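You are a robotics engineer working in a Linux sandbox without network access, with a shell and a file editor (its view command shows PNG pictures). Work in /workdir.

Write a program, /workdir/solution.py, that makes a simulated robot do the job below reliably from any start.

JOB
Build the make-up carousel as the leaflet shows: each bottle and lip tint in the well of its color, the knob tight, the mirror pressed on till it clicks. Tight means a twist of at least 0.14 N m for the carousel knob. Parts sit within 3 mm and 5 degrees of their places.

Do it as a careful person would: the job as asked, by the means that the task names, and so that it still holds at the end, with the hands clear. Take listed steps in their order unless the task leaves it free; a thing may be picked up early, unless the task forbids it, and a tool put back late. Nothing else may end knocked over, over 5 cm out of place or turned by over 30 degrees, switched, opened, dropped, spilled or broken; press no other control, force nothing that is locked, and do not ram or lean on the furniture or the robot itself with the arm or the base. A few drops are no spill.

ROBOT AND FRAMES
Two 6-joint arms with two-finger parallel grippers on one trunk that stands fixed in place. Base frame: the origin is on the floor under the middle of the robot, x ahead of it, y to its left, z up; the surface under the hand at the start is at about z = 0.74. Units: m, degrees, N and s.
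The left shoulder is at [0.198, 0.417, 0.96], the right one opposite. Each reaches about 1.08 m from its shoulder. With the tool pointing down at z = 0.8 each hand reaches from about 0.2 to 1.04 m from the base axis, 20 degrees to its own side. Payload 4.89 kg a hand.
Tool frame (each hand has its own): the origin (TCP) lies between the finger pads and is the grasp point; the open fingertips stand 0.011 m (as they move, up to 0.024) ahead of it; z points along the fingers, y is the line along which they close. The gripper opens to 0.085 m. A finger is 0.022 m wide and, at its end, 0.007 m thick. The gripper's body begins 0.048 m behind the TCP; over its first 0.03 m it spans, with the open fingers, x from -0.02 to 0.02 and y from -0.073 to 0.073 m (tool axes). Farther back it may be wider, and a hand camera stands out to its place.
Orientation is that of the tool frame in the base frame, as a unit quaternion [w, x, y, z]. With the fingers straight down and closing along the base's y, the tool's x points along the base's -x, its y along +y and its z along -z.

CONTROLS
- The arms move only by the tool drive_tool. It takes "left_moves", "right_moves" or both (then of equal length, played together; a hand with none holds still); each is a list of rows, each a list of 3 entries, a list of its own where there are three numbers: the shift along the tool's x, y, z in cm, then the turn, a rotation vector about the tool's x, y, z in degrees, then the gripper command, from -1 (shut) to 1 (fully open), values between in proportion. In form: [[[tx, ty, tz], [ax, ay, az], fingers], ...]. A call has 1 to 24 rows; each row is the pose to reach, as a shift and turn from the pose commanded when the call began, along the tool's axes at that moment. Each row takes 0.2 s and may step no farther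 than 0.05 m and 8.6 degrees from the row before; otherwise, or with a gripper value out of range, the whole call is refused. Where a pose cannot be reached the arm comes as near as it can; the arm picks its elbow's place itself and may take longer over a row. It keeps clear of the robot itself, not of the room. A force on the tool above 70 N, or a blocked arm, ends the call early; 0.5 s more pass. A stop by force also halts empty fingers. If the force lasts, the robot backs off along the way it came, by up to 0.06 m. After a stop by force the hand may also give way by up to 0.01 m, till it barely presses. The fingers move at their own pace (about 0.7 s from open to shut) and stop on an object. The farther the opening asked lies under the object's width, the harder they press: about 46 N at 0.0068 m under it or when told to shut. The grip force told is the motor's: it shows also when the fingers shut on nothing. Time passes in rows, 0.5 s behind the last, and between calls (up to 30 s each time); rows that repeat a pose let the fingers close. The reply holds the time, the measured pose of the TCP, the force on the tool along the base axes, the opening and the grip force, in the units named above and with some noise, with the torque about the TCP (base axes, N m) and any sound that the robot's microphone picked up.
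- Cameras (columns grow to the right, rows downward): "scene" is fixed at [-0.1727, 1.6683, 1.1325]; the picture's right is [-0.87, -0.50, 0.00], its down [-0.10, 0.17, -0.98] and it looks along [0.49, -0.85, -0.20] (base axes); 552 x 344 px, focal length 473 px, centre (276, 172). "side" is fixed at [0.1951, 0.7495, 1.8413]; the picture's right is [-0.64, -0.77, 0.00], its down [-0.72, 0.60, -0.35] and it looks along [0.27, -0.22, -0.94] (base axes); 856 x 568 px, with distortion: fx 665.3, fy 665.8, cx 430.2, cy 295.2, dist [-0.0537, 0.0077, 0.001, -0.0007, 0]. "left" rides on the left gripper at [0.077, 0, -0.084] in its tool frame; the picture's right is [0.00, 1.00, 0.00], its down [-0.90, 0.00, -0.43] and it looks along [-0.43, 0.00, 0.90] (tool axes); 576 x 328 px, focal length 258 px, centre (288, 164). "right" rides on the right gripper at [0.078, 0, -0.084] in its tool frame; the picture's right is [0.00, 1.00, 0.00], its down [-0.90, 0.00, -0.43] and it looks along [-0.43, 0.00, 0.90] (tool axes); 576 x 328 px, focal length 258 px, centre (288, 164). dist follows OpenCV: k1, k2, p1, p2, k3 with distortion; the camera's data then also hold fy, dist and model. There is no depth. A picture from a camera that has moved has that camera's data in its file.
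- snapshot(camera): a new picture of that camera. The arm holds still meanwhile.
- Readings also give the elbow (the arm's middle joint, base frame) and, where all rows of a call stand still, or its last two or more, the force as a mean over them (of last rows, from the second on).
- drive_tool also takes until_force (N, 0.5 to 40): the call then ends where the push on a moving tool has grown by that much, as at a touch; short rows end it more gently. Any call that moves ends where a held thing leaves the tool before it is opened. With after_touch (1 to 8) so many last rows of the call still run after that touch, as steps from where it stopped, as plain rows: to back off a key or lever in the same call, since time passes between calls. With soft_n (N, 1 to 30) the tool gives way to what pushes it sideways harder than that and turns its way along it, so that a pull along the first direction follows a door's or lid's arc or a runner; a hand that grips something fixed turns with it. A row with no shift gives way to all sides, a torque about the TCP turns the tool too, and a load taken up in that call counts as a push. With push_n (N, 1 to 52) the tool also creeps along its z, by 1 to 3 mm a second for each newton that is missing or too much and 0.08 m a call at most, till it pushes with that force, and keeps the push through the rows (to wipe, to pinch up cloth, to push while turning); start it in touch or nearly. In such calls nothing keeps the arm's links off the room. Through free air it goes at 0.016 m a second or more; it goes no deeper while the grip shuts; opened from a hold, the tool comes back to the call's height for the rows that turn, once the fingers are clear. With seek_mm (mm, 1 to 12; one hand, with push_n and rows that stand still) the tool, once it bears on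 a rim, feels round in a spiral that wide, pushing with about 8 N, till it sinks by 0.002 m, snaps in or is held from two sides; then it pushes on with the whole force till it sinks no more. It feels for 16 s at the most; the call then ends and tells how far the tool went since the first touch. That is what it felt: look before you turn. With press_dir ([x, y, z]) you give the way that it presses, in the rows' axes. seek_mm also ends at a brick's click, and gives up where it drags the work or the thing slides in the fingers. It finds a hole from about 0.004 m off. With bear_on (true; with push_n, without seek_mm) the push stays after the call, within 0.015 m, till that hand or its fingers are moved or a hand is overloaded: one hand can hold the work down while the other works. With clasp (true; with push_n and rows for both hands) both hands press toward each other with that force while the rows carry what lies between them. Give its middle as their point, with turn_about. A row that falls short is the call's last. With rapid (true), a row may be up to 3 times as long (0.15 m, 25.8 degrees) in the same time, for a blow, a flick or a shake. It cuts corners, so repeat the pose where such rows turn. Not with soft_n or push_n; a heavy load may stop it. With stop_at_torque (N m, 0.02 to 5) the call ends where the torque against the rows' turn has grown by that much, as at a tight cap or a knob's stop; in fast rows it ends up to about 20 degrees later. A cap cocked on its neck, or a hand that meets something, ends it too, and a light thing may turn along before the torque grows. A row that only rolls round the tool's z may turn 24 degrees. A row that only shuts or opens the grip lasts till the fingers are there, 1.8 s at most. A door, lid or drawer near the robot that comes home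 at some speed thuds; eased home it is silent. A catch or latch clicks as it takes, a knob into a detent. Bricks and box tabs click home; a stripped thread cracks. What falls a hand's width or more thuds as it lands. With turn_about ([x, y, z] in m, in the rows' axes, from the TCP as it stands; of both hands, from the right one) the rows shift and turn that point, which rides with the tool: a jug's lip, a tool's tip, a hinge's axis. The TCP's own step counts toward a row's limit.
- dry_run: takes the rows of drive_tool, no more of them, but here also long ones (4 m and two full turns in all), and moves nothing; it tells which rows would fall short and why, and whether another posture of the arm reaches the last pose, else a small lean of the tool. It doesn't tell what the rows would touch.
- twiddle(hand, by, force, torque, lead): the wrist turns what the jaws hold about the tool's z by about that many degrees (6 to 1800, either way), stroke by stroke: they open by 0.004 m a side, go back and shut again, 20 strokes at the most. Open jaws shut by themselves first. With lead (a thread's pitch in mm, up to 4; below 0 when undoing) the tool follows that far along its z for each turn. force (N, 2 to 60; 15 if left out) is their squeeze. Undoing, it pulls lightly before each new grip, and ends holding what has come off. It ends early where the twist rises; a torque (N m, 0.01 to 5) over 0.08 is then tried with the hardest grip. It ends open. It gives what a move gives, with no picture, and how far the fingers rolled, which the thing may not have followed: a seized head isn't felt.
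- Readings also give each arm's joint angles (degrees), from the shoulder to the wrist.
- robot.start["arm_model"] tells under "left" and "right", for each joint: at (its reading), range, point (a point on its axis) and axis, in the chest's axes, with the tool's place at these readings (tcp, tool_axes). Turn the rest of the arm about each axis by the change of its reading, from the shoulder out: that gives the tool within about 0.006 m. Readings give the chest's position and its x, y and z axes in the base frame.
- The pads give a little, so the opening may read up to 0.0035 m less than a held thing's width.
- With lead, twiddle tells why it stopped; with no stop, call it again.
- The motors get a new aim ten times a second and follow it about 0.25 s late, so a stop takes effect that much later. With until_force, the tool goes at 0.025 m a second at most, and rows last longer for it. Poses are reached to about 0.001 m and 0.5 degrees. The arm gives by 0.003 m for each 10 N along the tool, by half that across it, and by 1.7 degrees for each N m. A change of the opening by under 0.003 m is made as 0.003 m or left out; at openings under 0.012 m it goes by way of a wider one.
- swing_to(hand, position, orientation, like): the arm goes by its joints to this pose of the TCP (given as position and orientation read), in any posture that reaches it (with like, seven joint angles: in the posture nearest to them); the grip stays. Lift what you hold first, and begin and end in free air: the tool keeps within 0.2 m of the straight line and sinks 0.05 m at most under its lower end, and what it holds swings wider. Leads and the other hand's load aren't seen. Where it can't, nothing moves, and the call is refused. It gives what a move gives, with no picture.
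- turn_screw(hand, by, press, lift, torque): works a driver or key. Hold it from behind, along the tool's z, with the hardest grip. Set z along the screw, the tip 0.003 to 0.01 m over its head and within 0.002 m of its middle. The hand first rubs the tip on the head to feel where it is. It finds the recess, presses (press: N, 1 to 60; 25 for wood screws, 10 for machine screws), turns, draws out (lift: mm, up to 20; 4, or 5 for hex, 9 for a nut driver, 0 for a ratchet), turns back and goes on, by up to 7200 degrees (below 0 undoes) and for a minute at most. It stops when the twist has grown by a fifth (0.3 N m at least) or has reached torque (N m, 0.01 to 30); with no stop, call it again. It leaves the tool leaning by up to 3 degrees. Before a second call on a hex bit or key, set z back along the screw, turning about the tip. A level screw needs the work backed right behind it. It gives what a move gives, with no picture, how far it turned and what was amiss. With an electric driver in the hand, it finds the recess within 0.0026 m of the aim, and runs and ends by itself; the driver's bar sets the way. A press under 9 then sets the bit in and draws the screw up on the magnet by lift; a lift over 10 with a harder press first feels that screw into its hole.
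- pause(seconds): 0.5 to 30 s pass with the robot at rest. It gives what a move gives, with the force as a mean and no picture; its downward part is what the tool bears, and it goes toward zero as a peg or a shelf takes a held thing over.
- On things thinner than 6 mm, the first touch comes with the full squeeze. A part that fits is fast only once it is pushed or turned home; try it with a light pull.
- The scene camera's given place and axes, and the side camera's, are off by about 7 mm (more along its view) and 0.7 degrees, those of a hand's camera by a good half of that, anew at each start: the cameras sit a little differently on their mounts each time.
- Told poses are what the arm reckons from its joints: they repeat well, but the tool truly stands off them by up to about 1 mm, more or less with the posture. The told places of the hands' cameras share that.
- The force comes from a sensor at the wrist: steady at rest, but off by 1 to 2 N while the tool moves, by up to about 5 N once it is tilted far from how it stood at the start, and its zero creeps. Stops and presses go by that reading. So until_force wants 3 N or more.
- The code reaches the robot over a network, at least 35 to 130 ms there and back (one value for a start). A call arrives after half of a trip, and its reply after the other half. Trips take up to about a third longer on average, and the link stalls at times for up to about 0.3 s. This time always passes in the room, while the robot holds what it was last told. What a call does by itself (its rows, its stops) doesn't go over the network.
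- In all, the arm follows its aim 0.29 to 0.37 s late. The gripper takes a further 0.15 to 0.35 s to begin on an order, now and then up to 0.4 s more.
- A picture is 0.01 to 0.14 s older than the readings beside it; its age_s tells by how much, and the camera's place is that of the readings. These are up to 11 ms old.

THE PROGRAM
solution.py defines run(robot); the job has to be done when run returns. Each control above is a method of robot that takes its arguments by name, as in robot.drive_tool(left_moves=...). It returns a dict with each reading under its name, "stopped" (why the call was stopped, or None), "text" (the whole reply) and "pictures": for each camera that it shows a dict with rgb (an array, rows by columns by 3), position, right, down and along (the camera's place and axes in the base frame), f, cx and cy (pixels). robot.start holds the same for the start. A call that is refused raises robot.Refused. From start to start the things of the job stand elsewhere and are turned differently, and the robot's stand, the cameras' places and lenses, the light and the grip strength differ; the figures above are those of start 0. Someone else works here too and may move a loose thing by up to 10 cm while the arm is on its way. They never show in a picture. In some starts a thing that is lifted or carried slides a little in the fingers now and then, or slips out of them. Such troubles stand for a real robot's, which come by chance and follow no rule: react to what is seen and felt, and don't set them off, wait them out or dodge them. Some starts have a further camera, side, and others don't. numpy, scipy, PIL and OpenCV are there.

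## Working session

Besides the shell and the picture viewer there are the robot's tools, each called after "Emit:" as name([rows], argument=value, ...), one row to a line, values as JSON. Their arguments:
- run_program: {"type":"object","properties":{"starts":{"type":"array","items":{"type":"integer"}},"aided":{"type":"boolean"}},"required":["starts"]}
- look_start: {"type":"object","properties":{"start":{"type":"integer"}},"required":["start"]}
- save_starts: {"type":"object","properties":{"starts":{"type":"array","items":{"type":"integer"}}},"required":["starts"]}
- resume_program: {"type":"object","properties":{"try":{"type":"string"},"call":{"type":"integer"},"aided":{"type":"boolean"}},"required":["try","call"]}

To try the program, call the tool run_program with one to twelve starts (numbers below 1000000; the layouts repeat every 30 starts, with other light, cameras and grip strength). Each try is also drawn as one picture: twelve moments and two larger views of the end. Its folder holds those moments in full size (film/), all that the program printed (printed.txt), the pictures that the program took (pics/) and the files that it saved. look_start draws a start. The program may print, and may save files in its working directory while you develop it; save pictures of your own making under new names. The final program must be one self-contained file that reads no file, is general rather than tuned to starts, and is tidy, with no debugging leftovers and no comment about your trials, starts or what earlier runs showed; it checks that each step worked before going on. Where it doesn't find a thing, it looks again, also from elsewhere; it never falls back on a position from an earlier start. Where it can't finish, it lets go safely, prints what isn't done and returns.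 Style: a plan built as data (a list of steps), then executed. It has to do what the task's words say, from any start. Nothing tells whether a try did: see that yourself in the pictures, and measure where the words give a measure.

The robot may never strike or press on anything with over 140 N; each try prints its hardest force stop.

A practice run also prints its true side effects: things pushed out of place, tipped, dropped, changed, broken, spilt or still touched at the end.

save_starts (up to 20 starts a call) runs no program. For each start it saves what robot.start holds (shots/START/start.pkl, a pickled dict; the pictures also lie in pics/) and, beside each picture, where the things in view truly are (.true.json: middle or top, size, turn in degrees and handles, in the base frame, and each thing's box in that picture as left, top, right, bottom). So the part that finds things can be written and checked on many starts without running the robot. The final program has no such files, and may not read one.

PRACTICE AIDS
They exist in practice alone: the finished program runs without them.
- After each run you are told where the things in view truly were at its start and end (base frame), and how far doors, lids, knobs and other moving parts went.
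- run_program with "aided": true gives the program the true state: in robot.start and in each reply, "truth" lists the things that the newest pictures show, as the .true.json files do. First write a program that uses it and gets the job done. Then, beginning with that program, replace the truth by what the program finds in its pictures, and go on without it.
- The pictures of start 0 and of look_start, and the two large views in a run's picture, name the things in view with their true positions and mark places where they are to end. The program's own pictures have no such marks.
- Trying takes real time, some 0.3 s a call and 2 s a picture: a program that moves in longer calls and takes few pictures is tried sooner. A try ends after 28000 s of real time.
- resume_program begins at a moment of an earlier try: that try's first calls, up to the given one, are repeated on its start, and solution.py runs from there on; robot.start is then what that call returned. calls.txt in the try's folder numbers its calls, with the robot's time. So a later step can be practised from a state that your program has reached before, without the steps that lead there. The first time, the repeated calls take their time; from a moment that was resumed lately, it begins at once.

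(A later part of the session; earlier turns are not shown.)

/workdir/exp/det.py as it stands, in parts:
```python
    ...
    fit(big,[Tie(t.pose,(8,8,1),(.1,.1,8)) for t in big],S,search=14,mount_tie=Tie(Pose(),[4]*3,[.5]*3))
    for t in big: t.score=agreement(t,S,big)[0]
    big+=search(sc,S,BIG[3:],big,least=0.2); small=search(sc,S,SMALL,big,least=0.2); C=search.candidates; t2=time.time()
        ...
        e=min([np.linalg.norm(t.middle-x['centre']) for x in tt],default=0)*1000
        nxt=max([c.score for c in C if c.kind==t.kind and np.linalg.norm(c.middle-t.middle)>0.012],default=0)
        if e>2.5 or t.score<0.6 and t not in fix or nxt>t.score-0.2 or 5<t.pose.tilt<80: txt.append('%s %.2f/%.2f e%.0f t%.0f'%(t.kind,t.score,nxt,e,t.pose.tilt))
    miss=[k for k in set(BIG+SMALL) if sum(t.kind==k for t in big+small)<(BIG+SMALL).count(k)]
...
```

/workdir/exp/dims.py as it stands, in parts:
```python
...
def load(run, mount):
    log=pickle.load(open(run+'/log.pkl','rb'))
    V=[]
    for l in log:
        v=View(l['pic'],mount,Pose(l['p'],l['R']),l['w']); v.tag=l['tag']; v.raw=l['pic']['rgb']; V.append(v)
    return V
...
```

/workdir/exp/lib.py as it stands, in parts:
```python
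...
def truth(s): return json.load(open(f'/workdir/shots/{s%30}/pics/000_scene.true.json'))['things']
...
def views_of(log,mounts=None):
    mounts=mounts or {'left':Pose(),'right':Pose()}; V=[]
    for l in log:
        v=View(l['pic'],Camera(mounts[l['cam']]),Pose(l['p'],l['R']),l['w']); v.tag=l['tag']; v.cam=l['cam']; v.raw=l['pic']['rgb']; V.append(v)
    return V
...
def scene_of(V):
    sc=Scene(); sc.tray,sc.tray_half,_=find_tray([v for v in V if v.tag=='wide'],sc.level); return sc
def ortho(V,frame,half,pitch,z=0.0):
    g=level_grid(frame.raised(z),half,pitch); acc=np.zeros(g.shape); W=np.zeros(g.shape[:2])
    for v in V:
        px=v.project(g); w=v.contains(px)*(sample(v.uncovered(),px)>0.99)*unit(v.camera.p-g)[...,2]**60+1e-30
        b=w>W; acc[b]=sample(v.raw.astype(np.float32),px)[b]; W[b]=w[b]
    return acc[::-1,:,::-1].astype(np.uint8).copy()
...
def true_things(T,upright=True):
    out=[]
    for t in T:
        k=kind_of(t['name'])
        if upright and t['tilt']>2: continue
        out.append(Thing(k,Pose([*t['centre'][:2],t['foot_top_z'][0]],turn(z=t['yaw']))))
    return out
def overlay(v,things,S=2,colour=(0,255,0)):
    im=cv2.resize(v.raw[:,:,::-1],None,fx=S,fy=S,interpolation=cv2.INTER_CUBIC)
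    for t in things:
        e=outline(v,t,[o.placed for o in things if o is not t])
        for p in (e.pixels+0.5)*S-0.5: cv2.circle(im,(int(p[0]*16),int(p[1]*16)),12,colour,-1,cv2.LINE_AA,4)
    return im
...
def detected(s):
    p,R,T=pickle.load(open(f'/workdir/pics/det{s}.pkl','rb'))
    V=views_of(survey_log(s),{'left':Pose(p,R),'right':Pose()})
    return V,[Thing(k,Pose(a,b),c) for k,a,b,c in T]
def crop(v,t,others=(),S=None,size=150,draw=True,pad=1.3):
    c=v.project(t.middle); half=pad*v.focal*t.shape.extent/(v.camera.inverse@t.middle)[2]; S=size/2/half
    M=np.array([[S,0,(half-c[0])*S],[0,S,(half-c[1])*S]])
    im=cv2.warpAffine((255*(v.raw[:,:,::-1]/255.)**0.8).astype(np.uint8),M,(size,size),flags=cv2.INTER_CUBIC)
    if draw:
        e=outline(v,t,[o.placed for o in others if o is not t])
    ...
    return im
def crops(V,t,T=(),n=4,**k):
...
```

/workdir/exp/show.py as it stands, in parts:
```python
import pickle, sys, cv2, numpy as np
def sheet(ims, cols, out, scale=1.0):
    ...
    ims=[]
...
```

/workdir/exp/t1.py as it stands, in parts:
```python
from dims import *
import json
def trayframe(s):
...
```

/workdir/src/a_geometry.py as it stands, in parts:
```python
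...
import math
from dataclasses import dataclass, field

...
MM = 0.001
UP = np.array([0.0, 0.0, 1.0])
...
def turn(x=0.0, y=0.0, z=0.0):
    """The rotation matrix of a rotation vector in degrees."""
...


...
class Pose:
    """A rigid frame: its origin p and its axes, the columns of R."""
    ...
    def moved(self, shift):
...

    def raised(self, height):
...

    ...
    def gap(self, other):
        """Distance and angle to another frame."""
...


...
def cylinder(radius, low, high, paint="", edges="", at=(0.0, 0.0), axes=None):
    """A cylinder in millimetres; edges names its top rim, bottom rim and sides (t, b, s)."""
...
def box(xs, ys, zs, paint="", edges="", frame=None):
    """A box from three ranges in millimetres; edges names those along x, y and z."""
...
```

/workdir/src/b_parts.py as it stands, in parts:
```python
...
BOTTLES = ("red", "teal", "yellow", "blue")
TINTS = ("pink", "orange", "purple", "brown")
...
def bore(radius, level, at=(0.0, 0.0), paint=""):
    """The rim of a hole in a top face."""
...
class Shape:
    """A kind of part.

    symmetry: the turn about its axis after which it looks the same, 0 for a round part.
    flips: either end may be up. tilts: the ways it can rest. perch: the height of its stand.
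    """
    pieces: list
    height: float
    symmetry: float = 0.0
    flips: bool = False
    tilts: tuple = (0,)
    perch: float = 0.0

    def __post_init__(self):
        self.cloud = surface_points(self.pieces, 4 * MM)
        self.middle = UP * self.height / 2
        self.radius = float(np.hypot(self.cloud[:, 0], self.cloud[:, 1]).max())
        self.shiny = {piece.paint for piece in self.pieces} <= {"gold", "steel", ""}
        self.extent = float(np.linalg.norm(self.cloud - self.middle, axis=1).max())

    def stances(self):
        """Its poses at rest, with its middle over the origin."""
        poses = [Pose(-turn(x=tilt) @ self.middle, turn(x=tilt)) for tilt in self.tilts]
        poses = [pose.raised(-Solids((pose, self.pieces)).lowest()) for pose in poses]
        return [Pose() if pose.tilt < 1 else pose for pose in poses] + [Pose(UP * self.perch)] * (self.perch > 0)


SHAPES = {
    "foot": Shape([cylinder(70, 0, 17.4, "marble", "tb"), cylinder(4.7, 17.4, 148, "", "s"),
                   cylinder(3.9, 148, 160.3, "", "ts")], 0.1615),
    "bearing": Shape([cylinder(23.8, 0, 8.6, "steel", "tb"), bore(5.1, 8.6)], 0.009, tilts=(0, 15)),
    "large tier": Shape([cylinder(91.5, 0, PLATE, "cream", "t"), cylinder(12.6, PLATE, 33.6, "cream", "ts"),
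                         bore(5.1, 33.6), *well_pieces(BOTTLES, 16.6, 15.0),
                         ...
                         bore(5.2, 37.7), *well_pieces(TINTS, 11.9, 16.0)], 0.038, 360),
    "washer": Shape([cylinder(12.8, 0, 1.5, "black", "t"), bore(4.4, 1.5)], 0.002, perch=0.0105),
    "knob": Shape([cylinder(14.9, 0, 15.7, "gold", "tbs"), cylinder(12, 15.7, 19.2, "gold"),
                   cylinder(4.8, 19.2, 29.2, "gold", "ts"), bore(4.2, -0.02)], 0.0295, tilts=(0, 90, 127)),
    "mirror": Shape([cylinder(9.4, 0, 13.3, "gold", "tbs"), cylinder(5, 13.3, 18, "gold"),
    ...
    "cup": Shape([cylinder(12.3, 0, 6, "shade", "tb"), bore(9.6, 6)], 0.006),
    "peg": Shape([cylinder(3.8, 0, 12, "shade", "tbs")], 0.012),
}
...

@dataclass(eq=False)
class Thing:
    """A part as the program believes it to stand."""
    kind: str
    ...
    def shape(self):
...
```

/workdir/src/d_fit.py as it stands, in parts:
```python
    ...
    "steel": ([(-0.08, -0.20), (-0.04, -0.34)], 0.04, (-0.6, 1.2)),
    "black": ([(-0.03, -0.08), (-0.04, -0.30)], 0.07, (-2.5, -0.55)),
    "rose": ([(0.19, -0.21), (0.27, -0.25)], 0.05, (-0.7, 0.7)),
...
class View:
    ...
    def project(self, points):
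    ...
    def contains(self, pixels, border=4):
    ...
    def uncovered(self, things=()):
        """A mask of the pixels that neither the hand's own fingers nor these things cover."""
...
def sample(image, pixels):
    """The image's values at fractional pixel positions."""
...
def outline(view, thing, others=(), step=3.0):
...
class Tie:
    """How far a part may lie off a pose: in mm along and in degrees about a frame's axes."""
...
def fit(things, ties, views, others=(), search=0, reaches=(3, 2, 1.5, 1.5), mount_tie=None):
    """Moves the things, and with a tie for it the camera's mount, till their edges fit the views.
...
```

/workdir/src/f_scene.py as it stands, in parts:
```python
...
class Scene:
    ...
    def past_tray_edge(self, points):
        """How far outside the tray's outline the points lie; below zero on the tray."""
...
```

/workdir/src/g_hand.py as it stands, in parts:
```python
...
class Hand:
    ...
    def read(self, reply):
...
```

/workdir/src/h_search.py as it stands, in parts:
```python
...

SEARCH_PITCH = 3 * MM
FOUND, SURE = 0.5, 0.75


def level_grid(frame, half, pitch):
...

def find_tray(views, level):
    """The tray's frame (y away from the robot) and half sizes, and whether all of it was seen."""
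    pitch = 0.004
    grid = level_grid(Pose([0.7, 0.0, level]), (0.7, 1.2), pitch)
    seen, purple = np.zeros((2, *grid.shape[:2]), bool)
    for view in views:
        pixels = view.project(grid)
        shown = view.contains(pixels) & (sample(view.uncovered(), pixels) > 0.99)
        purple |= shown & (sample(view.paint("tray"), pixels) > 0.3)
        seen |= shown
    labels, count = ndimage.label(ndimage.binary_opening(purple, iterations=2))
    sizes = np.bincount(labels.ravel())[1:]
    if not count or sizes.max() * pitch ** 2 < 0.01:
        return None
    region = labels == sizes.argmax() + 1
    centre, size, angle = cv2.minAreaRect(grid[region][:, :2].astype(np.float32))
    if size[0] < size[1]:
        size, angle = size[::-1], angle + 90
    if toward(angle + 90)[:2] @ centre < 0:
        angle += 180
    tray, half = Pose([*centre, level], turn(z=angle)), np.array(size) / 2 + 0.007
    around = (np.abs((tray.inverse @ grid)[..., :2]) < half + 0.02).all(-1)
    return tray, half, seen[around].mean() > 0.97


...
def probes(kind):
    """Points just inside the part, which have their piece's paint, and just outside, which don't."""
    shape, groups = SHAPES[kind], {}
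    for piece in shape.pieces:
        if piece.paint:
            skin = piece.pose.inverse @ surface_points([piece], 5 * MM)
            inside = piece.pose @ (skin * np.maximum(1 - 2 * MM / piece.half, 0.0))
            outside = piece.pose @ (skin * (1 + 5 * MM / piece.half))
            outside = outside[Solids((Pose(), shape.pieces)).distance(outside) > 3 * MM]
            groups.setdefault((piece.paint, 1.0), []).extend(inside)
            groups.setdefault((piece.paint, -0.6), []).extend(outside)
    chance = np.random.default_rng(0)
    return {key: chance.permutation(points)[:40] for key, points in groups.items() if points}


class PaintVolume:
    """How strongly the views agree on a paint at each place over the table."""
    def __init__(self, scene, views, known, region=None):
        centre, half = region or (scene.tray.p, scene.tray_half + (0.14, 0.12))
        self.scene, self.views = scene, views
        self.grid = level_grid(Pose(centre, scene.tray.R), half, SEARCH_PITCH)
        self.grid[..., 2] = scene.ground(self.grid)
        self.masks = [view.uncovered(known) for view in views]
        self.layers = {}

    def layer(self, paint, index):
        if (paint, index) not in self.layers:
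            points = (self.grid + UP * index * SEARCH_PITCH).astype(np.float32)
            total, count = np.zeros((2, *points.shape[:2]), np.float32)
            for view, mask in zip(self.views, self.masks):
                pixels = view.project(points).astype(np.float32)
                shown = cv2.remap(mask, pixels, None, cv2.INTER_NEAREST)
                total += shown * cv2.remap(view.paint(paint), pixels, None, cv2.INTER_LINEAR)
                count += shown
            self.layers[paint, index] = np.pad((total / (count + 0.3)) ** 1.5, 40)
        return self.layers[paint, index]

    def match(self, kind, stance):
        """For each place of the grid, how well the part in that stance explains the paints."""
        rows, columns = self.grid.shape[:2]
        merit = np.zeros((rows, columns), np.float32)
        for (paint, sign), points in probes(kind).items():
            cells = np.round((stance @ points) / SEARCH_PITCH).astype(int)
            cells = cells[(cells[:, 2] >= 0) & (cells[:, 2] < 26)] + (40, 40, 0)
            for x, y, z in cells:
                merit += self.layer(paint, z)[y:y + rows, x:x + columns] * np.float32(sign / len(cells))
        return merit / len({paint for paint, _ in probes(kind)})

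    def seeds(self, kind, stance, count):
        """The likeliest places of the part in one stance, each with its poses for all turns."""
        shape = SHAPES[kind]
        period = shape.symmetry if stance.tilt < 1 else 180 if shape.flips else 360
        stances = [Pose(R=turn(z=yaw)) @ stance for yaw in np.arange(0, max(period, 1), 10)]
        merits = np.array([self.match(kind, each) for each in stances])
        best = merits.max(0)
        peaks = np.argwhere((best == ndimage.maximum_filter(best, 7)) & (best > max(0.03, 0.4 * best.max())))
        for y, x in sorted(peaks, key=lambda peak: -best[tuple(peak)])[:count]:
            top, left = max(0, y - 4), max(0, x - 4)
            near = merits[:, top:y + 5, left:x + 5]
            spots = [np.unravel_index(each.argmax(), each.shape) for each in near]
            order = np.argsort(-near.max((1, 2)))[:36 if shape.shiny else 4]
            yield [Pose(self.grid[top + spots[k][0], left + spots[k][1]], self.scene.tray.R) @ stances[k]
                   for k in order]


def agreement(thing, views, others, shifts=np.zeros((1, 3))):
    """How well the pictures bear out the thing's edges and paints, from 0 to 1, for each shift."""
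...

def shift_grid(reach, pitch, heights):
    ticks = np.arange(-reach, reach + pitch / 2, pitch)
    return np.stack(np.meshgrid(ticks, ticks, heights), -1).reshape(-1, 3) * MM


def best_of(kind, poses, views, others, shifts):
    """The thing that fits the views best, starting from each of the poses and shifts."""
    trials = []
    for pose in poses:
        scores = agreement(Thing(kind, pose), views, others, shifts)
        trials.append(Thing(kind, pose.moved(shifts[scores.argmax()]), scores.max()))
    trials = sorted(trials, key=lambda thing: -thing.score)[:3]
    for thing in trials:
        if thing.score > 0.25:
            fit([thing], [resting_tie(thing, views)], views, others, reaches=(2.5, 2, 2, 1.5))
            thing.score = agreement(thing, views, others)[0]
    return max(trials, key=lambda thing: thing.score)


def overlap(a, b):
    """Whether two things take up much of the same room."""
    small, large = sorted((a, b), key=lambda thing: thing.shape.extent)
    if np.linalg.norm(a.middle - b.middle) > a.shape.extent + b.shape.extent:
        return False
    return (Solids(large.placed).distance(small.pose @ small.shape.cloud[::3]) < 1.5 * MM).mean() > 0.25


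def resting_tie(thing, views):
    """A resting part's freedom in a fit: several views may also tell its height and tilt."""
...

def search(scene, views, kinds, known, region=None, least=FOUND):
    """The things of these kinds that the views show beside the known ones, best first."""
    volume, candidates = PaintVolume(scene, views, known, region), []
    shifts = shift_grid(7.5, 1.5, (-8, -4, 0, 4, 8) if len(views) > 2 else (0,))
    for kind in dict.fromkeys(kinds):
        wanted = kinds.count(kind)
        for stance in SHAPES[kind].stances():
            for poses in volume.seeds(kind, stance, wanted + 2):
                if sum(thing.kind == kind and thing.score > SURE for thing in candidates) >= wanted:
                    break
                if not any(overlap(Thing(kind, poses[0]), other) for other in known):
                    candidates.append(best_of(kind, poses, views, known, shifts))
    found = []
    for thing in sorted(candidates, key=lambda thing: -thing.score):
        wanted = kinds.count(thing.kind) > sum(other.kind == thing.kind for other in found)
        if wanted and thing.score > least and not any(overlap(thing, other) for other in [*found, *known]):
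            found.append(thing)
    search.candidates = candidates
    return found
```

```bash
cd /workdir && cat > exp/q.py <<'EOF'
from lib import *
for s,k,n in ((12,'pink tint','pink'),(4,'purple tint','purple'),(13,'bearing','bearing')):
    V,T=detected(s); sc=scene_of(V); S=[v for v in V if v.tag!='wide' and v.cam=='left']
    known=[t for t in T if t.kind in('foot','large tier','small tier','divider')]
    tr=[t for t in truth(s) if n in t['name']][0]; vol=PaintVolume(sc,S,known)
    th=Thing(k,Pose([*tr['centre'][:2],tr['foot_top_z'][0]]))
    print(s,tr['centre'],tr['foot_top_z'],'edge %.4f'%sc.past_tray_edge(th.pose.p),agreement(th,S,known),[round(outline(v,th).share,1) for v in S])
    for ps in vol.seeds(k,SHAPES[k].stances()[0],3):
        b=best_of(k,ps,S,known,shift_grid(7.5,1.5,(-8,-4,0,4,8))); print('   ',ps[0].p.round(3),b.pose.p.round(3),b.score)
p,R=pickle.load(open('pics/mount2.pkl','rb')); V=views_of(pickle.load(open('runs/006_start1/log.pkl','rb')),{'left':Pose(p,R)})
sc=Scene(); from t1 import trayframe
sc.tray=trayframe(1).moved(-0.05*trayframe(1).R[:,1]); sc.tray_half=np.array([.4,.16]); ims=[]
for k in ('knob','mirror','washer'):
    S=[v for v in V if v.tag==k]; t=search(sc,S,[k],[],least=0.1)[0]; print(k,t.pose.p.round(4),t.pose.tilt,t.score); ims+=crops(S,t,n=6,size=240,pad=1.15 if k!='washer' else 1.8)
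    pickle.dump((t.pose.p,t.pose.R),open(f'pics/{k}1.pkl','wb'))
sheet(ims,6,'pics/s.png')
EOF
sed -i 's/^from dims import \*/from lib import */' exp/t1.py; python3 exp/q.py
```

```text
12 [0.513, -0.064, 0.781] [0.748, 0.814] edge -0.0247 [0.6120995] [np.float64(1.0), np.float64(1.0), np.float64(0.6), 0.0, 0.0, np.float64(1.0), np.float64(1.0), np.float64(1.0), np.float64(0.4), 0.0, np.float64(1.0), 0.0, 0.0, np.float64(0.8)]
    [ 0.631 -0.098  0.748] [ 0.626 -0.096  0.745] 0.2848899752392695
    [ 0.404 -0.214  0.748] [ 0.403 -0.216  0.748] 0.15145196407112876
    [0.642 0.078 0.748] [0.634 0.086 0.744] 0.23704678706795201
4 [0.603, 0.145, 0.773] [0.74, 0.806] edge 0.0086 [0.731261] [np.float64(1.0), np.float64(1.0), np.float64(1.0), 0.0, np.float64(0.9), np.float64(1.0), np.float64(1.0), 0.0, 0.0, 0.0, np.float64(0.3), 0.0, 0.0, 0.0]
    [0.691 0.238 0.74 ] [0.691 0.235 0.744] 0.18783815661552164
    [0.602 0.144 0.74 ] [0.603 0.145 0.74 ] 0.7220922248357529
    [ 0.406 -0.072  0.748] [ 0.409 -0.077  0.748] 0.23365077713849464
13 [0.786, 0.28, 0.752] [0.748, 0.757] edge -0.0254 [0.74276925] [0.0, np.float64(1.0), np.float64(1.0), np.float64(0.7), np.float64(1.0), np.float64(1.0), np.float64(0.8), 0.0, 0.0, 0.0, np.float64(0.0), 0.0, 0.0, 0.0]
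    [1.072 0.029 0.74 ] [1.067 0.023 0.744] 0.2983184927992374
    [1.072 0.029 0.74 ] [1.067 0.023 0.744] 0.2983184927992374
    [1.064 0.021 0.74 ] [1.065 0.025 0.736] 0.2630528060504208
knob [0.689  0.3309 0.748 ] 0.4894283564803676 0.6828170045316462
mirror [ 0.6511 -0.0813  0.7627] 97.37061226932941 0.5506328012269461
washer [0.238  0.075  0.7545] 0.00011459665254114654 0.2478422684101904
```

View /workdir/pics/s.png

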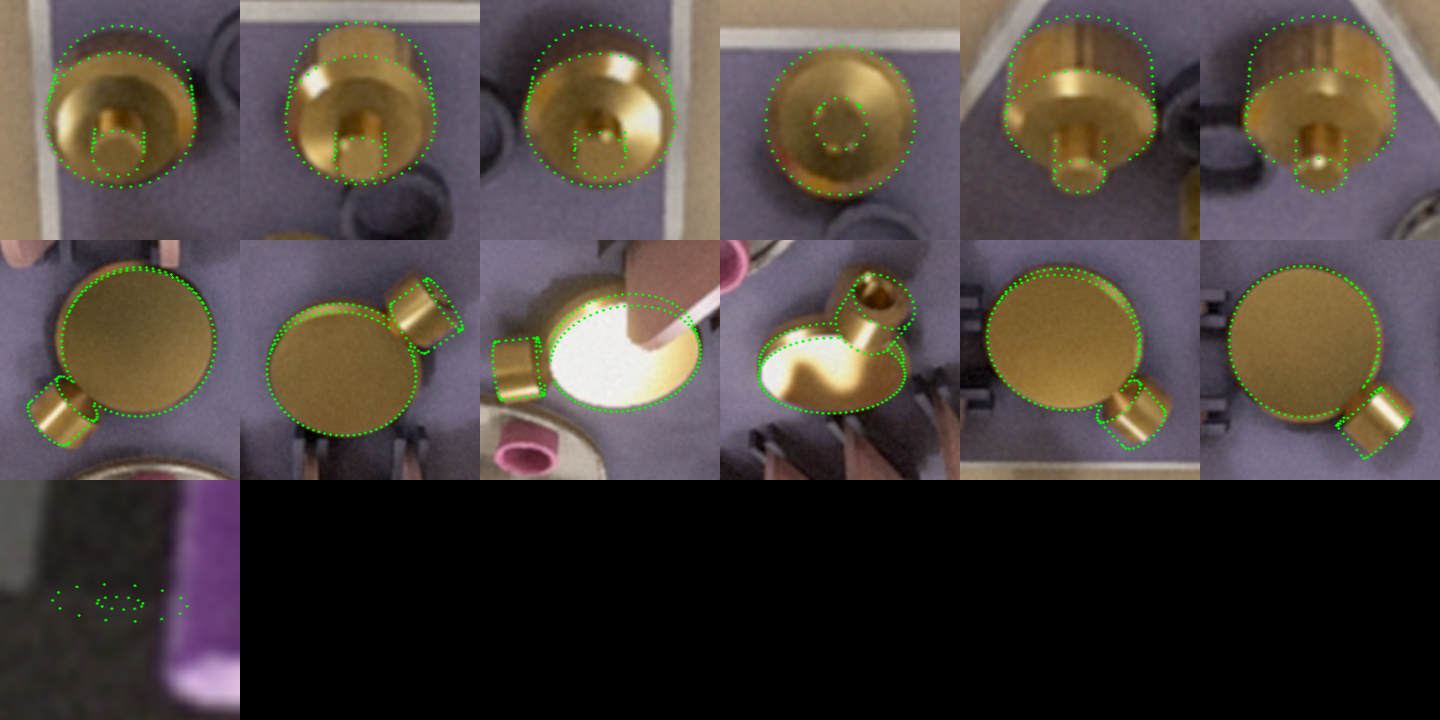

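```bash
cd /workdir && python3 - <<'EOF'
s=open('src/h_search.py').read()
i=s.index('def find_tray'); j=s.index('    labels, count')
s=s[:i]+'''def painted(views, points, paint):
    """The mean over the views of a paint at these points, and how many views show each."""
    total, count = np.zeros((2, *points.shape[:-1]))
    for view in views:
        pixels = view.project(points)
        shown = view.contains(pixels) & (sample(view.uncovered(), pixels) > 0.99)
        total += shown * sample(view.paint(paint), pixels)
        count += shown
    return total / np.maximum(count, 1), count


def find_tray(views, level):
    """The tray's frame (y away from the robot) and half sizes, and whether all of it was seen."""
    pitch = 0.003
    grid = level_grid(Pose([0.7, 0.0, level], turn(z=20)), (0.8, 1.2), pitch)
    purple, seen = painted(views, grid, "tray")
'''+s[j:]
s=s.replace("ndimage.binary_opening(purple, iterations=2)","ndimage.binary_opening(purple > 0.45, iterations=3)").replace("np.array(size) / 2 + 0.007","np.array(size) / 2 + TRAY_BORDER").replace("seen[around].mean() > 0.97","(seen[around] > 0).mean() > 0.95")
s=s.replace("SEARCH_PITCH = 3 * MM\n","SEARCH_PITCH = 3 * MM\nTRAY_BORDER = 5.5 * MM\n")
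s=s.replace('''        self.layers = {}
''','''        self.layers = {}
        table = sum(painted(views, self.grid, paint)[0] for paint in ("tray", "wood")) > 0.6
        self.on_table = ndimage.binary_fill_holes(
            ndimage.distance_transform_edt(~ndimage.binary_opening(table, iterations=3)) < 9)
''')
i=s.index('        merit = np.zeros((rows'); j=s.index('    def seeds(')
s=s[:i]+'''        merits = {paint: np.zeros((rows, columns), np.float32) for paint, _ in probes(kind)}
        for (paint, sign), points in probes(kind).items():
            cells = np.round((stance @ points) / SEARCH_PITCH).astype(int)
            cells = cells[(cells[:, 2] >= 0) & (cells[:, 2] < 26)] + (40, 40, 0)
            for x, y, z in cells:
                merits[paint] += self.layer(paint, z)[y:y + rows, x:x + columns] * np.float32(sign / len(cells))
        floors = [np.maximum(merit, 0) + (0.01 if paint in BOTTLES + TINTS else 0.1) for paint, merit in merits.items()]
        return np.prod(floors, 0) ** (1 / len(floors)) * self.on_table

'''+s[j:]
s=s.replace("(best > max(0.03, 0.4 * best.max()))","(best > max(0.12, 0.4 * best.max()))").replace("** 1.5, 40)","** 1.3, 40)").replace("piece.paint, -0.6","piece.paint, -0.5")
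i=s.index('def best_of'); j=s.index('def overlap')
s=s[:i]+'''def shifted(thing, views, others, shifts):
    scores = agreement(thing, views, others, shifts)
    return Thing(thing.kind, thing.pose.moved(shifts[scores.argmax()]), scores.max())


def fitted(thing, views, others):
    thing = Thing(thing.kind, thing.pose)
    fit([thing], [resting_tie(thing, views)], views, others, reaches=(2.5, 2, 2, 1.5))
    thing.score = agreement(thing, views, others)[0]
    return thing


def best_of(kind, poses, views, others):
    """The thing that fits the views best, starting from about these poses."""
    deep = len(views) > 2
    coarse = shift_grid(7.5, 1.5, np.arange(-8, 9, 4) if deep else [0])
    fine = shift_grid(4.5, 0.75, np.arange(-6, 7, 1.5) if deep else [0])
    trials = sorted((shifted(Thing(kind, pose), views, others, coarse) for pose in poses), key=by_score)[-3:]
    if trials[-1].score < 0.25:
        return trials[-1]
    best = max((fitted(thing, views, others) for thing in trials), key=by_score)
    for _ in range(2):
        other = shifted(best, views, others, fine)
        if best.pose.gap(other.pose)[0] < 0.8 * MM:
            break
        best = max(best, fitted(other, views, others), key=by_score)
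    return best


'''+s[j:]
s=s.replace("    shifts = shift_grid(7.5, 1.5, (-8, -4, 0, 4, 8) if len(views) > 2 else (0,))\n","").replace("views, known, shifts))","views, known))")
s=s.replace("sorted(candidates, key=lambda thing: -thing.score)","sorted(candidates, key=by_score, reverse=True)")
s=s.replace('def shift_grid','def by_score(thing):\n    return thing.score\n\n\ndef shift_grid')
open('src/h_search.py','w').write(s)
s=open('exp/det.py').read()
s=s.replace("    for t in big: t.score","    sc.tray,sc.tray_half,_=find_tray(S,sc.level); print(sc.tray_half.round(4),end=' ')\n    for t in big: t.score")
open('exp/det.py','w').write(s)
EOF
export OMP_NUM_THREADS=1 OPENBLAS_NUM_THREADS=1; python3 exp/det.py "[12,15,4,13]" > /tmp/a & python3 exp/det.py "[7,6,8,16]"; wait; cat /tmp/a
```

```text
[0.4004 0.1602] 7 4+31+1s MISS [] bearing 0.79/0.38 e1 t17; mirror 0.58/0.21 e0 t99; knob 0.47/0.43 e0 t1
[0.3993 0.1591] 6 4+29+1s MISS [] divider 0.47/0.00 e2 t0; brown tint 0.63/0.53 e0 t1; mirror 0.58/0.22 e0 t98; knob 0.43/0.36 e0 t128
[0.3992 0.1599] 8 4+24+1s MISS [] divider 0.76/0.00 e6 t1; mirror 0.59/0.28 e0 t98; washer 0.56/0.21 e0 t1
[0.3987 0.1587] 16 4+27+1s MISS [] foot 0.76/0.00 e3 t0; divider 0.70/0.00 e3 t3; divider 0.59/0.00 e2 t1; bearing 0.73/0.41 e2 t12; brown tint 0.55/0.11 e0 t0; knob 0.47/0.46 e0 t1
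[0.3994 0.1589] 12 5+29+2s MISS [] divider 0.73/0.00 e5 t1; divider 0.66/0.00 e3 t1; divider 0.63/0.00 e4 t1; divider 0.52/0.00 e5 t1; pink tint 0.76/0.00 e3 t0; yellow bottle 0.74/0.18 e3 t0; red bottle 0.58/0.17 e1 t1
[0.3996 0.1597] 15 4+26+1s MISS [] 
[0.3994 0.1588] 4 4+24+1s MISS [] divider 0.56/0.00 e4 t1; knob 0.46/0.45 e0 t2; cup 0.62/0.00 e0 t5
[0.4007 0.1602] 13 3+27+1s MISS [] knob 0.45/0.42 e0 t2; cup 0.58/0.00 e0 t6
```

```bash
cd /workdir && cat > exp/q.py <<'EOF'
from lib import *
ims=[]
for s in (7,6,16,4,13):
    V,T=detected(s); S=[v for v in V if v.tag!='wide' and v.cam=='left']; t=[t for t in T if t.kind=='knob'][0]; sc=scene_of(V); sc.tray,sc.tray_half,_=find_tray(S,sc.level)
    print(s,t.pose.p.round(4),sc.past_tray_edge(t.middle).round(4)); ims+=crops(S,t,T,n=4,size=160)
p,R=pickle.load(open('pics/mount2.pkl','rb')); V=views_of(pickle.load(open('runs/006_start1/log.pkl','rb')),{'left':Pose(p,R)})
D=[t for t in true_things(truth(1)) if t.kind=='divider']; S=[v for v in V if v.tag=='divider']
fit(D,[Tie(t.pose,(3,3,1),(1,1,3)) for t in D],S,search=4); print([(d.pose.p.round(4).tolist(),round(d.pose.tilt,1)) for d in D])
sheet(ims,10,'pics/a.png'); ims=[]
for v in S[:6]:
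    im=overlay(v,D,2); c=(v.project(D[1].middle)*2).astype(int); im=cv2.getRectSubPix(im,(530,400),(float(c[0]),float(c[1]))); ims.append((255*(im/255.)**0.7).astype(np.uint8))
sheet(ims,3,'pics/b.png'); a,b=cv2.imread('pics/a.png'),cv2.imread('pics/b.png'); cv2.imwrite('pics/s.png',np.vstack([a[:,:1590],b]))
EOF
python3 exp/q.py
```

```text
7 [0.5351 0.0745 0.7464] 0.0086
6 [ 0.4786 -0.056   0.7578] 0.0166
16 [0.2232 0.5046 0.744 ] 0.0118
4 [0.6968 0.2324 0.7446] 0.005
13 [0.5566 0.094  0.7481] 0.0073
[([0.5084, -0.0637, 0.7478], 0.0), ([0.5339, -0.0892, 0.7478], 0.2), ([0.5593, -0.1145, 0.7476], 0.2), ([0.5844, -0.1397, 0.7473], 0.5)]
```

View /workdir/pics/s.png

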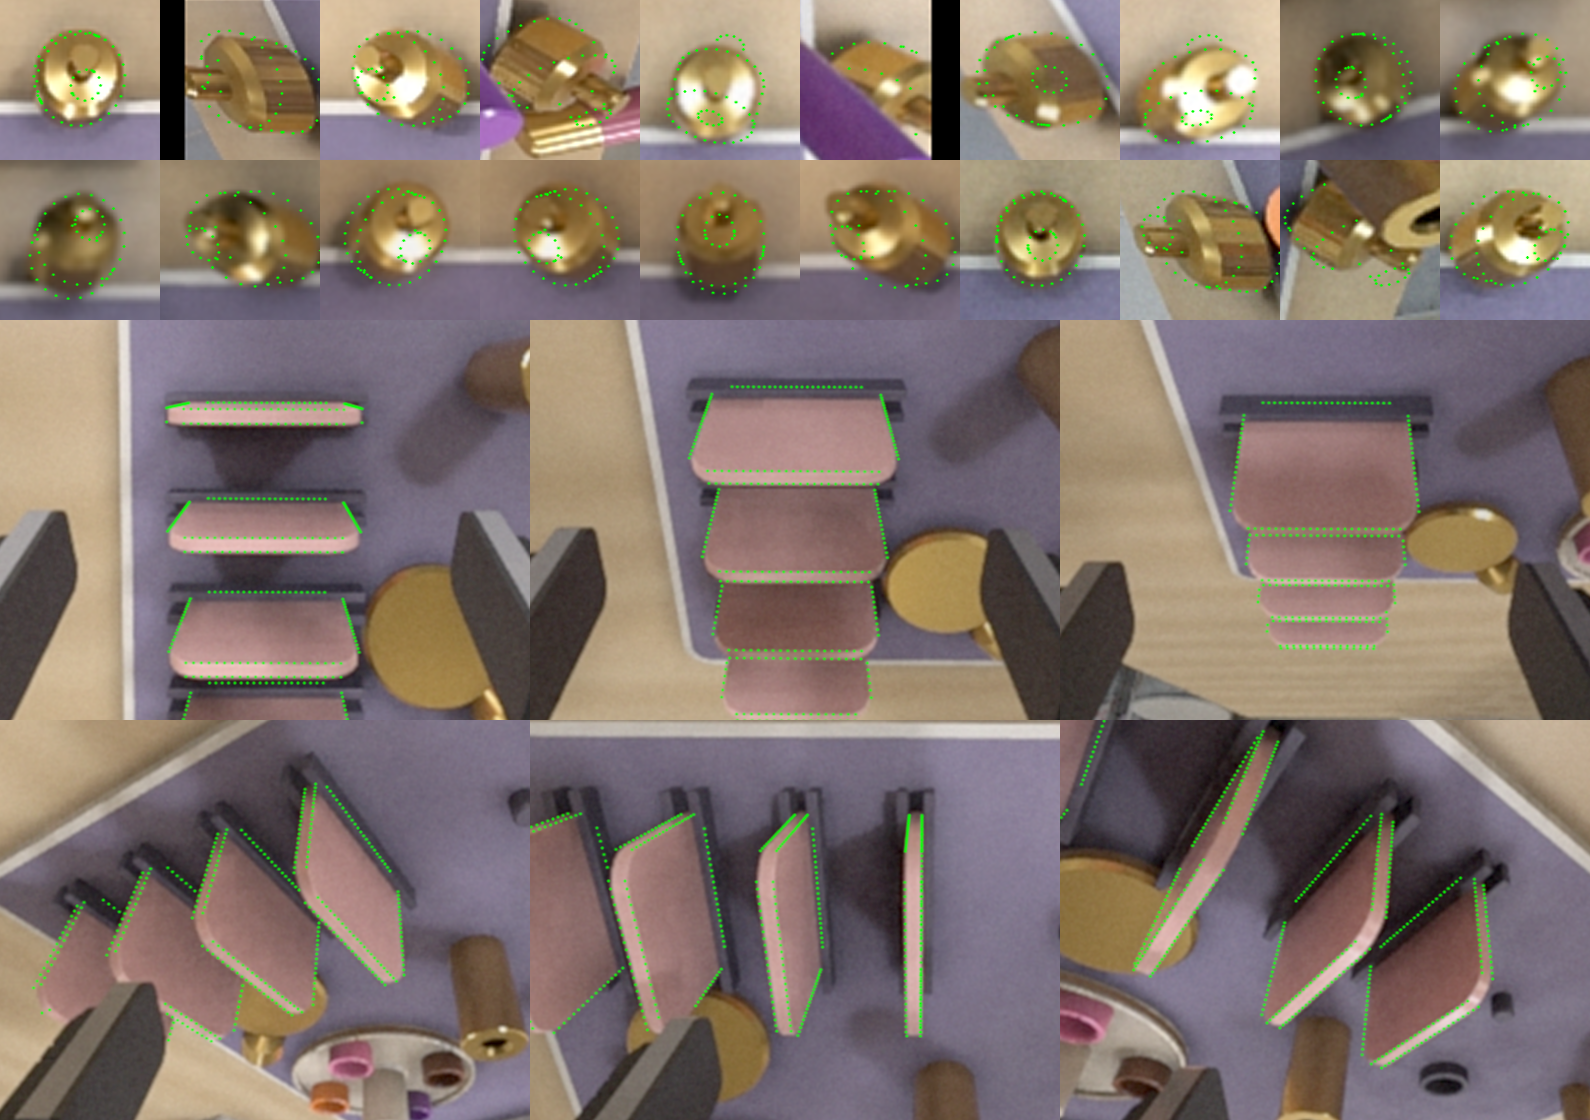

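```bash
cd /workdir && cat > exp/q.py <<'EOF'
from lib import *
p,R=pickle.load(open('pics/mount2.pkl','rb')); V=views_of(pickle.load(open('runs/006_start1/log.pkl','rb')),{'left':Pose(p,R)})
sc=Scene(); from t1 import trayframe
sc.tray=trayframe(1).moved(-0.05*trayframe(1).R[:,1]); sc.tray_half=np.array([.4,.16]); ims=[]
S=[v for v in V if v.tag=='washer']; t=search(sc,S,['washer'],[],region=(trayframe(1)@np.array([.2,-.08,0]),(0.04,0.04)),least=0.1)[0]; print(t.pose.p.round(4),t.pose.tilt,t.score)
ims+=[crop(v,t,size=200,pad=1.9,draw=False) for v in S[:8]]
pg=search(sc,V[27:63],['peg'],[],region=(trayframe(1)@np.array([.33,-.1,0]),(0.03,0.03)),least=0.1)[0]; print(pg.pose.p.round(4),pg.score)
ims+=crops(V[27:63],pg,n=8,size=200,pad=2)
sheet([(255*(i/255.)**0.7).astype(np.uint8) for i in ims],8,'pics/s.png')
EOF
python3 exp/q.py
```

```text
[0.5819 0.0605 0.7568] 1.1178951238267723 0.7206312495853027
[ 0.4798 -0.0141  0.7462] 0.4313144281636128
```

View /workdir/pics/s.png

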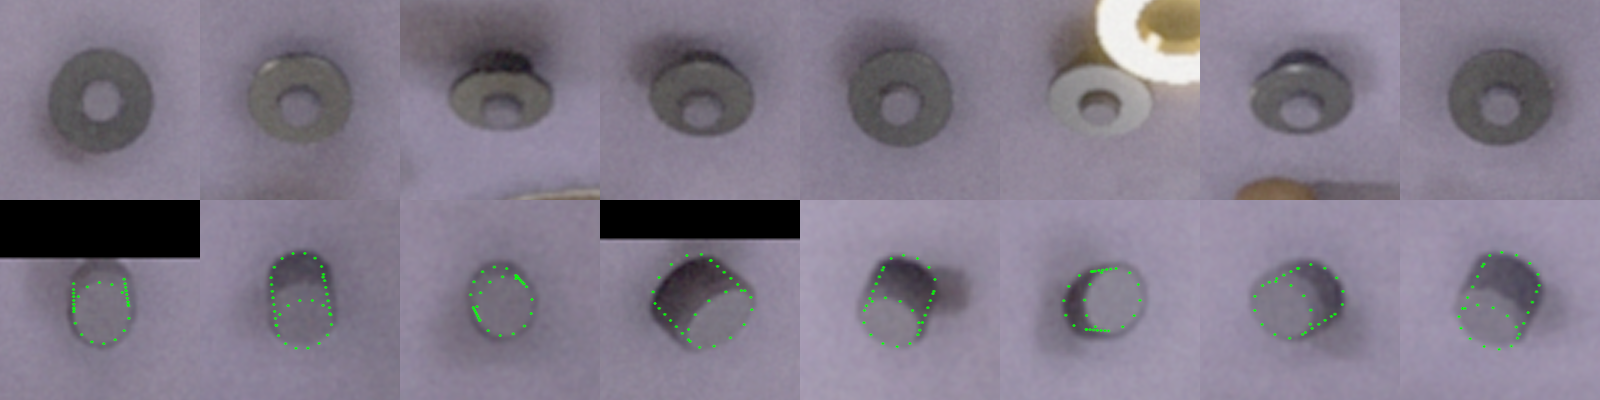

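```bash
cd /workdir && python3 - <<'EOF'
s=open('src/b_parts.py').read()
s=s.replace("flips: either end may be up. tilts: the ways it can rest. perch: the height of its stand.","flips: either end may be up. tilts: the tilts at which it can rest.").replace("    perch: float = 0.0\n","")
s=s.replace(" + [Pose(UP * self.perch)] * (self.perch > 0)","")
s=s.replace('''Shape([cylinder(12.8, 0, 1.5, "black", "t"), bore(4.4, 1.5)], 0.002, perch=0.0105)''','''Shape([cylinder(12.8, 0, 1.5, "iron", "t"), bore(4.4, 1.5)], 0.0015, 0, True)''')
s=s.replace("tilts=(0, 90, 127)","tilts=(0, 22, 90, 127)")
s=s.replace('''Shape([cylinder(3.8, 0, 12, "shade", "tbs")], 0.012),''','''Shape([cylinder(4.2, 0, 10, "shade", "tbs")], 0.010),
    "pedestal": Shape([cylinder(8, 0, 8.8), cylinder(4.2, 8.8, 14.8, "", "t")], 0.015),
    "rack": Shape([box((-35, 35), (side * 2.4, side * 6.4), (0, 10)) for side in (-1, 1)], 0.010, 180),''')
s=s.replace('''

@dataclass(eq=False)''','''
# Parts that come on a stand, with the height at which they rest on it.
STANDS = {"divider": ("rack", 0.0), "washer": ("pedestal", 8.8 * MM)}
SHAPES |= {f"{kind} on {stand}": Shape(
    [replace(piece, pose=piece.pose.raised(height)) for piece in SHAPES[kind].pieces] + SHAPES[stand].pieces,
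    SHAPES[kind].height + height, SHAPES[kind].symmetry) for kind, (stand, height) in STANDS.items()}


@dataclass(eq=False)''')
s=s.replace('''0.009, tilts=(0, 15))''','''0.009, 0, True, (0, 15))''')
open('src/b_parts.py','w').write(s)
s=open('src/a_geometry.py').read().replace('dataclass, field','dataclass, field, replace'); open('src/a_geometry.py','w').write(s)
s=open('src/d_fit.py').read().replace('''    "black": (''','''    "iron": ([(-0.04, -0.10), (-0.05, -0.33)], 0.04, (-1.1, 0.8)),
    "black": ('''); open('src/d_fit.py','w').write(s)
s=open('src/h_search.py').read()
s=s.replace("period = shape.symmetry if stance.tilt < 1 else 180 if shape.flips else 360","period = shape.symmetry if stance.tilt < 1 else 180 if shape.flips and stance.tilt > 89 else 360")
i=s.index('def search(')
s=s[:i]+'''def search(scene, views, kinds, known, region=None, least=FOUND):
    """The things of these kinds that the views show beside the known ones, and their stands."""
    volume, found = PaintVolume(scene, views, known, region), []
    candidates = {kind: [] for kind in kinds}
    for kind, things in candidates.items():
        forms = [f"{kind} on {STANDS[kind][0]}", kind] if kind in STANDS else [kind]
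        for form, stance in [(form, stance) for form in forms for stance in SHAPES[form].stances()]:
            for poses in volume.seeds(form, stance, kinds.count(kind) + 2):
                if sum(thing.score > SURE for thing in things) >= kinds.count(kind):
                    break
                if not any(overlap(Thing(form, poses[0]), other) for other in known):
                    things.append(best_of(form, poses, views, known))
    wanted = list(kinds)
    ranked = sorted(((kind, thing) for kind, things in candidates.items() for thing in things),
                    key=lambda pair: -pair[1].score - 0.05 * (pair[0] != pair[1].kind))
    search.candidates = ranked
    for kind, thing in ranked:
        if kind in wanted and thing.score > 0.7 * least and not any(overlap(thing, other) for other in found):
            wanted.remove(kind)
            found.append(thing)
    for index, thing in enumerate(found if len(found) > 1 else []):
        found[index] = best_of(thing.kind, [thing.pose], views, known + found[:index] + found[index + 1:])
    return [part for thing in found if thing.score > least for part in off_stand(thing)]


def off_stand(thing):
    kind, _, stand = thing.kind.partition(" on ")
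    if not stand:
        return [thing]
    return [Thing(kind, thing.pose @ Pose(UP * STANDS[kind][1]), thing.score), Thing(stand, thing.pose)]


'''
open('src/h_search.py','w').write(s)
s=open('exp/det.py').read()
s=s.replace("[c.score for c in C if c.kind==t.kind and","[c.score for k,c in C if k==t.kind and").replace("if e>2.5 or t.score<0.6 and t not in fix or nxt>t.score-0.2 or 5<t.pose.tilt<80:","if t.score and (e>2.5 or t.score<0.6 and t not in fix or nxt>t.score-0.15 or 7<t.pose.tilt<80):")
open('exp/det.py','w').write(s)
EOF
export OMP_NUM_THREADS=1 OPENBLAS_NUM_THREADS=1; python3 exp/det.py "[12,15,4,13,0,2,5]" > /tmp/a & python3 exp/det.py "[7,6,8,16,9,10,17,25]"; wait; cat /tmp/a
```

```text
[0.4004 0.1602] 7 4+32+2s MISS [] bearing 0.80/0.38 e1 t17; knob 0.66/0.30 e0 t24; mirror 0.58/0.22 e0 t99; washer 0.38/0.37 e0 t5; cup 0.58/0.00 e0 t7
[0.3992 0.1591] 6 4+33+3s MISS [] brown tint 0.64/0.53 e0 t1; knob 0.64/0.38 e0 t18; mirror 0.59/0.22 e0 t98; washer 0.36/0.29 e0 t5; cup 0.56/0.00 e0 t7
[0.3992 0.1599] 8 5+28+2s MISS [] mirror 0.60/0.27 e0 t97; washer 0.32/0.32 e0 t2
[0.3987 0.1587] 16 5+32+2s MISS [] divider 0.72/0.00 e3 t1; divider 0.71/0.00 e3 t0; bearing 0.73/0.40 e2 t11; brown tint 0.57/0.11 e0 t1; knob 0.56/0.33 e0 t19
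[0.4006 0.1604] 9 5+37+2s MISS [] washer 0.37/0.31 e0 t1
[0.4    0.1597] 10 4+37+2s MISS [] bearing 0.77/0.57 e1 t16; washer 0.32/0.32 e0 t1; cup 0.60/0.00 e0 t7
[0.3999 0.1596] 17 4+32+2s MISS [] bearing 0.79/0.37 e1 t19; mirror 0.56/0.19 e0 t99; washer 0.34/0.32 e0 t3
[0.4001 0.1602] 25 5+24+2s MISS [] washer 0.31/0.31 e0 t9
[0.3996 0.1594] 12 5+33+3s MISS [] divider 0.72/0.00 e5 t0; divider 0.74/0.00 e4 t1; divider 0.71/0.00 e4 t1; yellow bottle 0.75/0.00 e3 t0; red bottle 0.59/0.18 e1 t1; washer 0.31/0.31 e0 t3
[0.3996 0.1597] 15 4+28+2s MISS [] washer 0.36/0.34 e0 t8
[0.3996 0.1589] 4 4+27+2s MISS [] knob 0.67/0.36 e0 t24; washer 0.32/0.34 e0 t2
[0.4007 0.1602] 13 4+38+3s MISS [] knob 0.66/0.27 e0 t27; bearing 0.44/0.36 e455 t13; washer 0.33/0.32 e0 t2
[0.3999 0.1599] 0 4+26+2s MISS [] divider 0.75/0.00 e3 t3; washer 0.28/0.30 e0 t3
[0.4001 0.1601] 2 4+35+3s MISS [] mirror 0.59/0.21 e0 t103; washer 0.33/0.32 e0 t5; cup 0.62/0.00 e0 t10
[0.3999 0.1594] 5 5+36+2s MISS [] divider 0.65/0.00 e4 t2; washer 0.35/0.35 e0 t6; cup 0.55/0.00 e0 t8
```

```bash
cd /workdir && sed -i 's/0.04, (-1.1, 0.8))/0.04, (-1.1, -0.3))/' src/d_fit.py && cat > exp/q.py <<'EOF'
from lib import *
ims=[]
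for s in (0,4,13,16,6,10):
    V,T=detected(s); sc=scene_of(V); S=[v for v in V if v.tag!='wide' and v.cam=='left']; sc.tray,sc.tray_half,_=find_tray(S,sc.level)
    W=[v for v in V if v.tag=='wide']
    fr=Pose(sc.tray@np.array([0,0.28,-0.008]),sc.tray.R); g=level_grid(fr,(0.5,0.2),0.002)
    ims.append(ortho(W+S,fr,(0.5,0.2),0.002))
    w,c=painted(W+S,g,'wood'); m,c=painted(W+S,g,'marble'); ims.append((np.dstack([m,w,c/10])[::-1]*255).clip(0,255).astype(np.uint8))
sheet(ims,4,'pics/s.png',0.9)
EOF
python3 exp/q.py
```

```text
(no output)
```

View /workdir/pics/s.png

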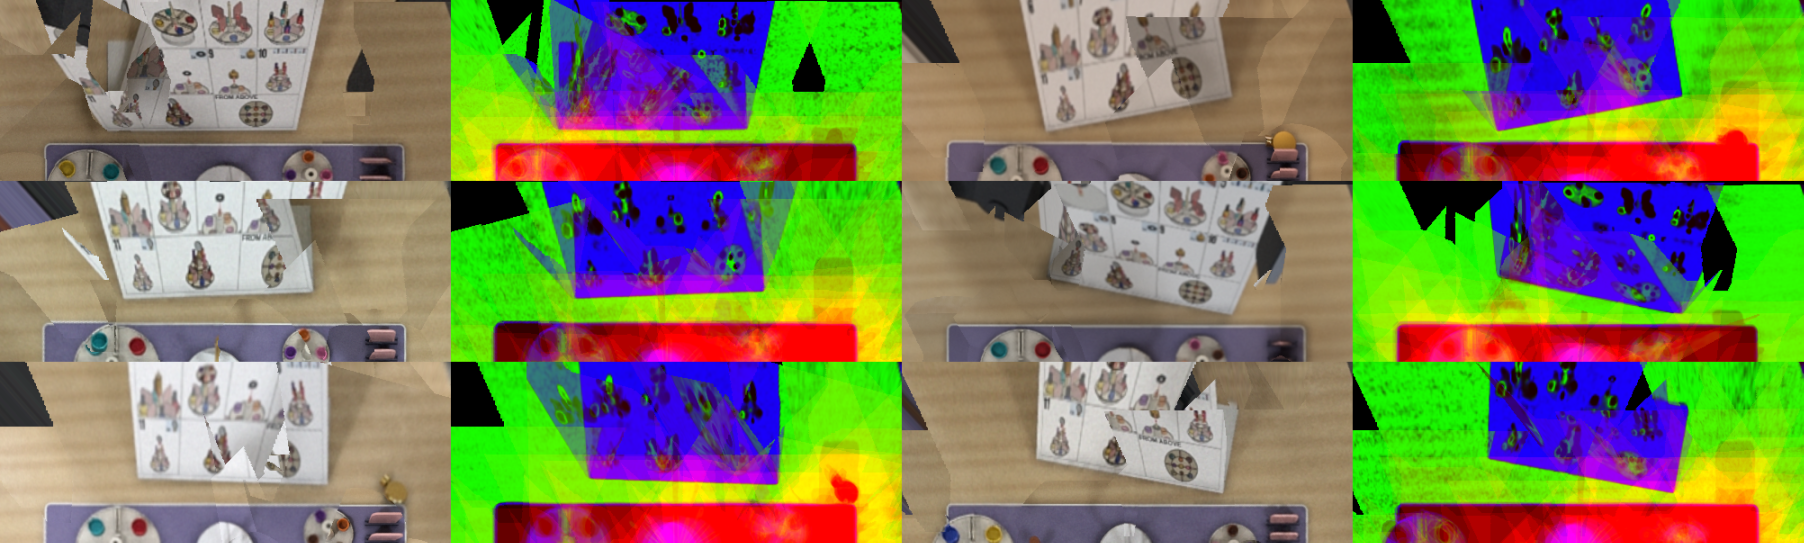

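```bash
cd /workdir && python3 - <<'EOF'
import pickle,numpy as np,cv2
from scipy.optimize import least_squares
p=pickle.load(open('shots/0/start.pkl','rb'))['pictures']['side']; R=np.array([p['right'],p['down'],p['along']])
K=np.array([[p['f'],0,p['cx']],[0,p['fy'],p['cy']],[0,0,1]]); px=np.array([[258,335],[441,200],[155,205],[385,52]])
def f(x):
    a=np.array([x[0],x[1],.74]); b=np.array([x[2],x[3],.74]); n=np.cross([0,0,1],b-a); n/=np.linalg.norm(n); u=x[4]*(np.cos(x[5])*np.array([0,0,1])+np.sin(x[5])*n)
    P=np.array([a,b,a+u,b+u]); return (cv2.projectPoints((P-p['position'])@R.T,np.zeros(3),np.zeros(3),K,np.array(p['dist']))[0].reshape(-1,2)-px).ravel()
r=least_squares(f,[.6,.7,.6,.3,.3,.4]); print(r.x.round(3),np.degrees(r.x[5]),np.hypot(*(r.x[:2]-r.x[2:4])),r.fun.round(1))
EOF
```

```text
[0.643 0.764 0.643 0.351 0.31  0.468] 26.80465634752054 0.4133802896554249 [ 0.1  0.3 -0.2 -0.3 -0.1 -0.3  0.2  0.2]
```

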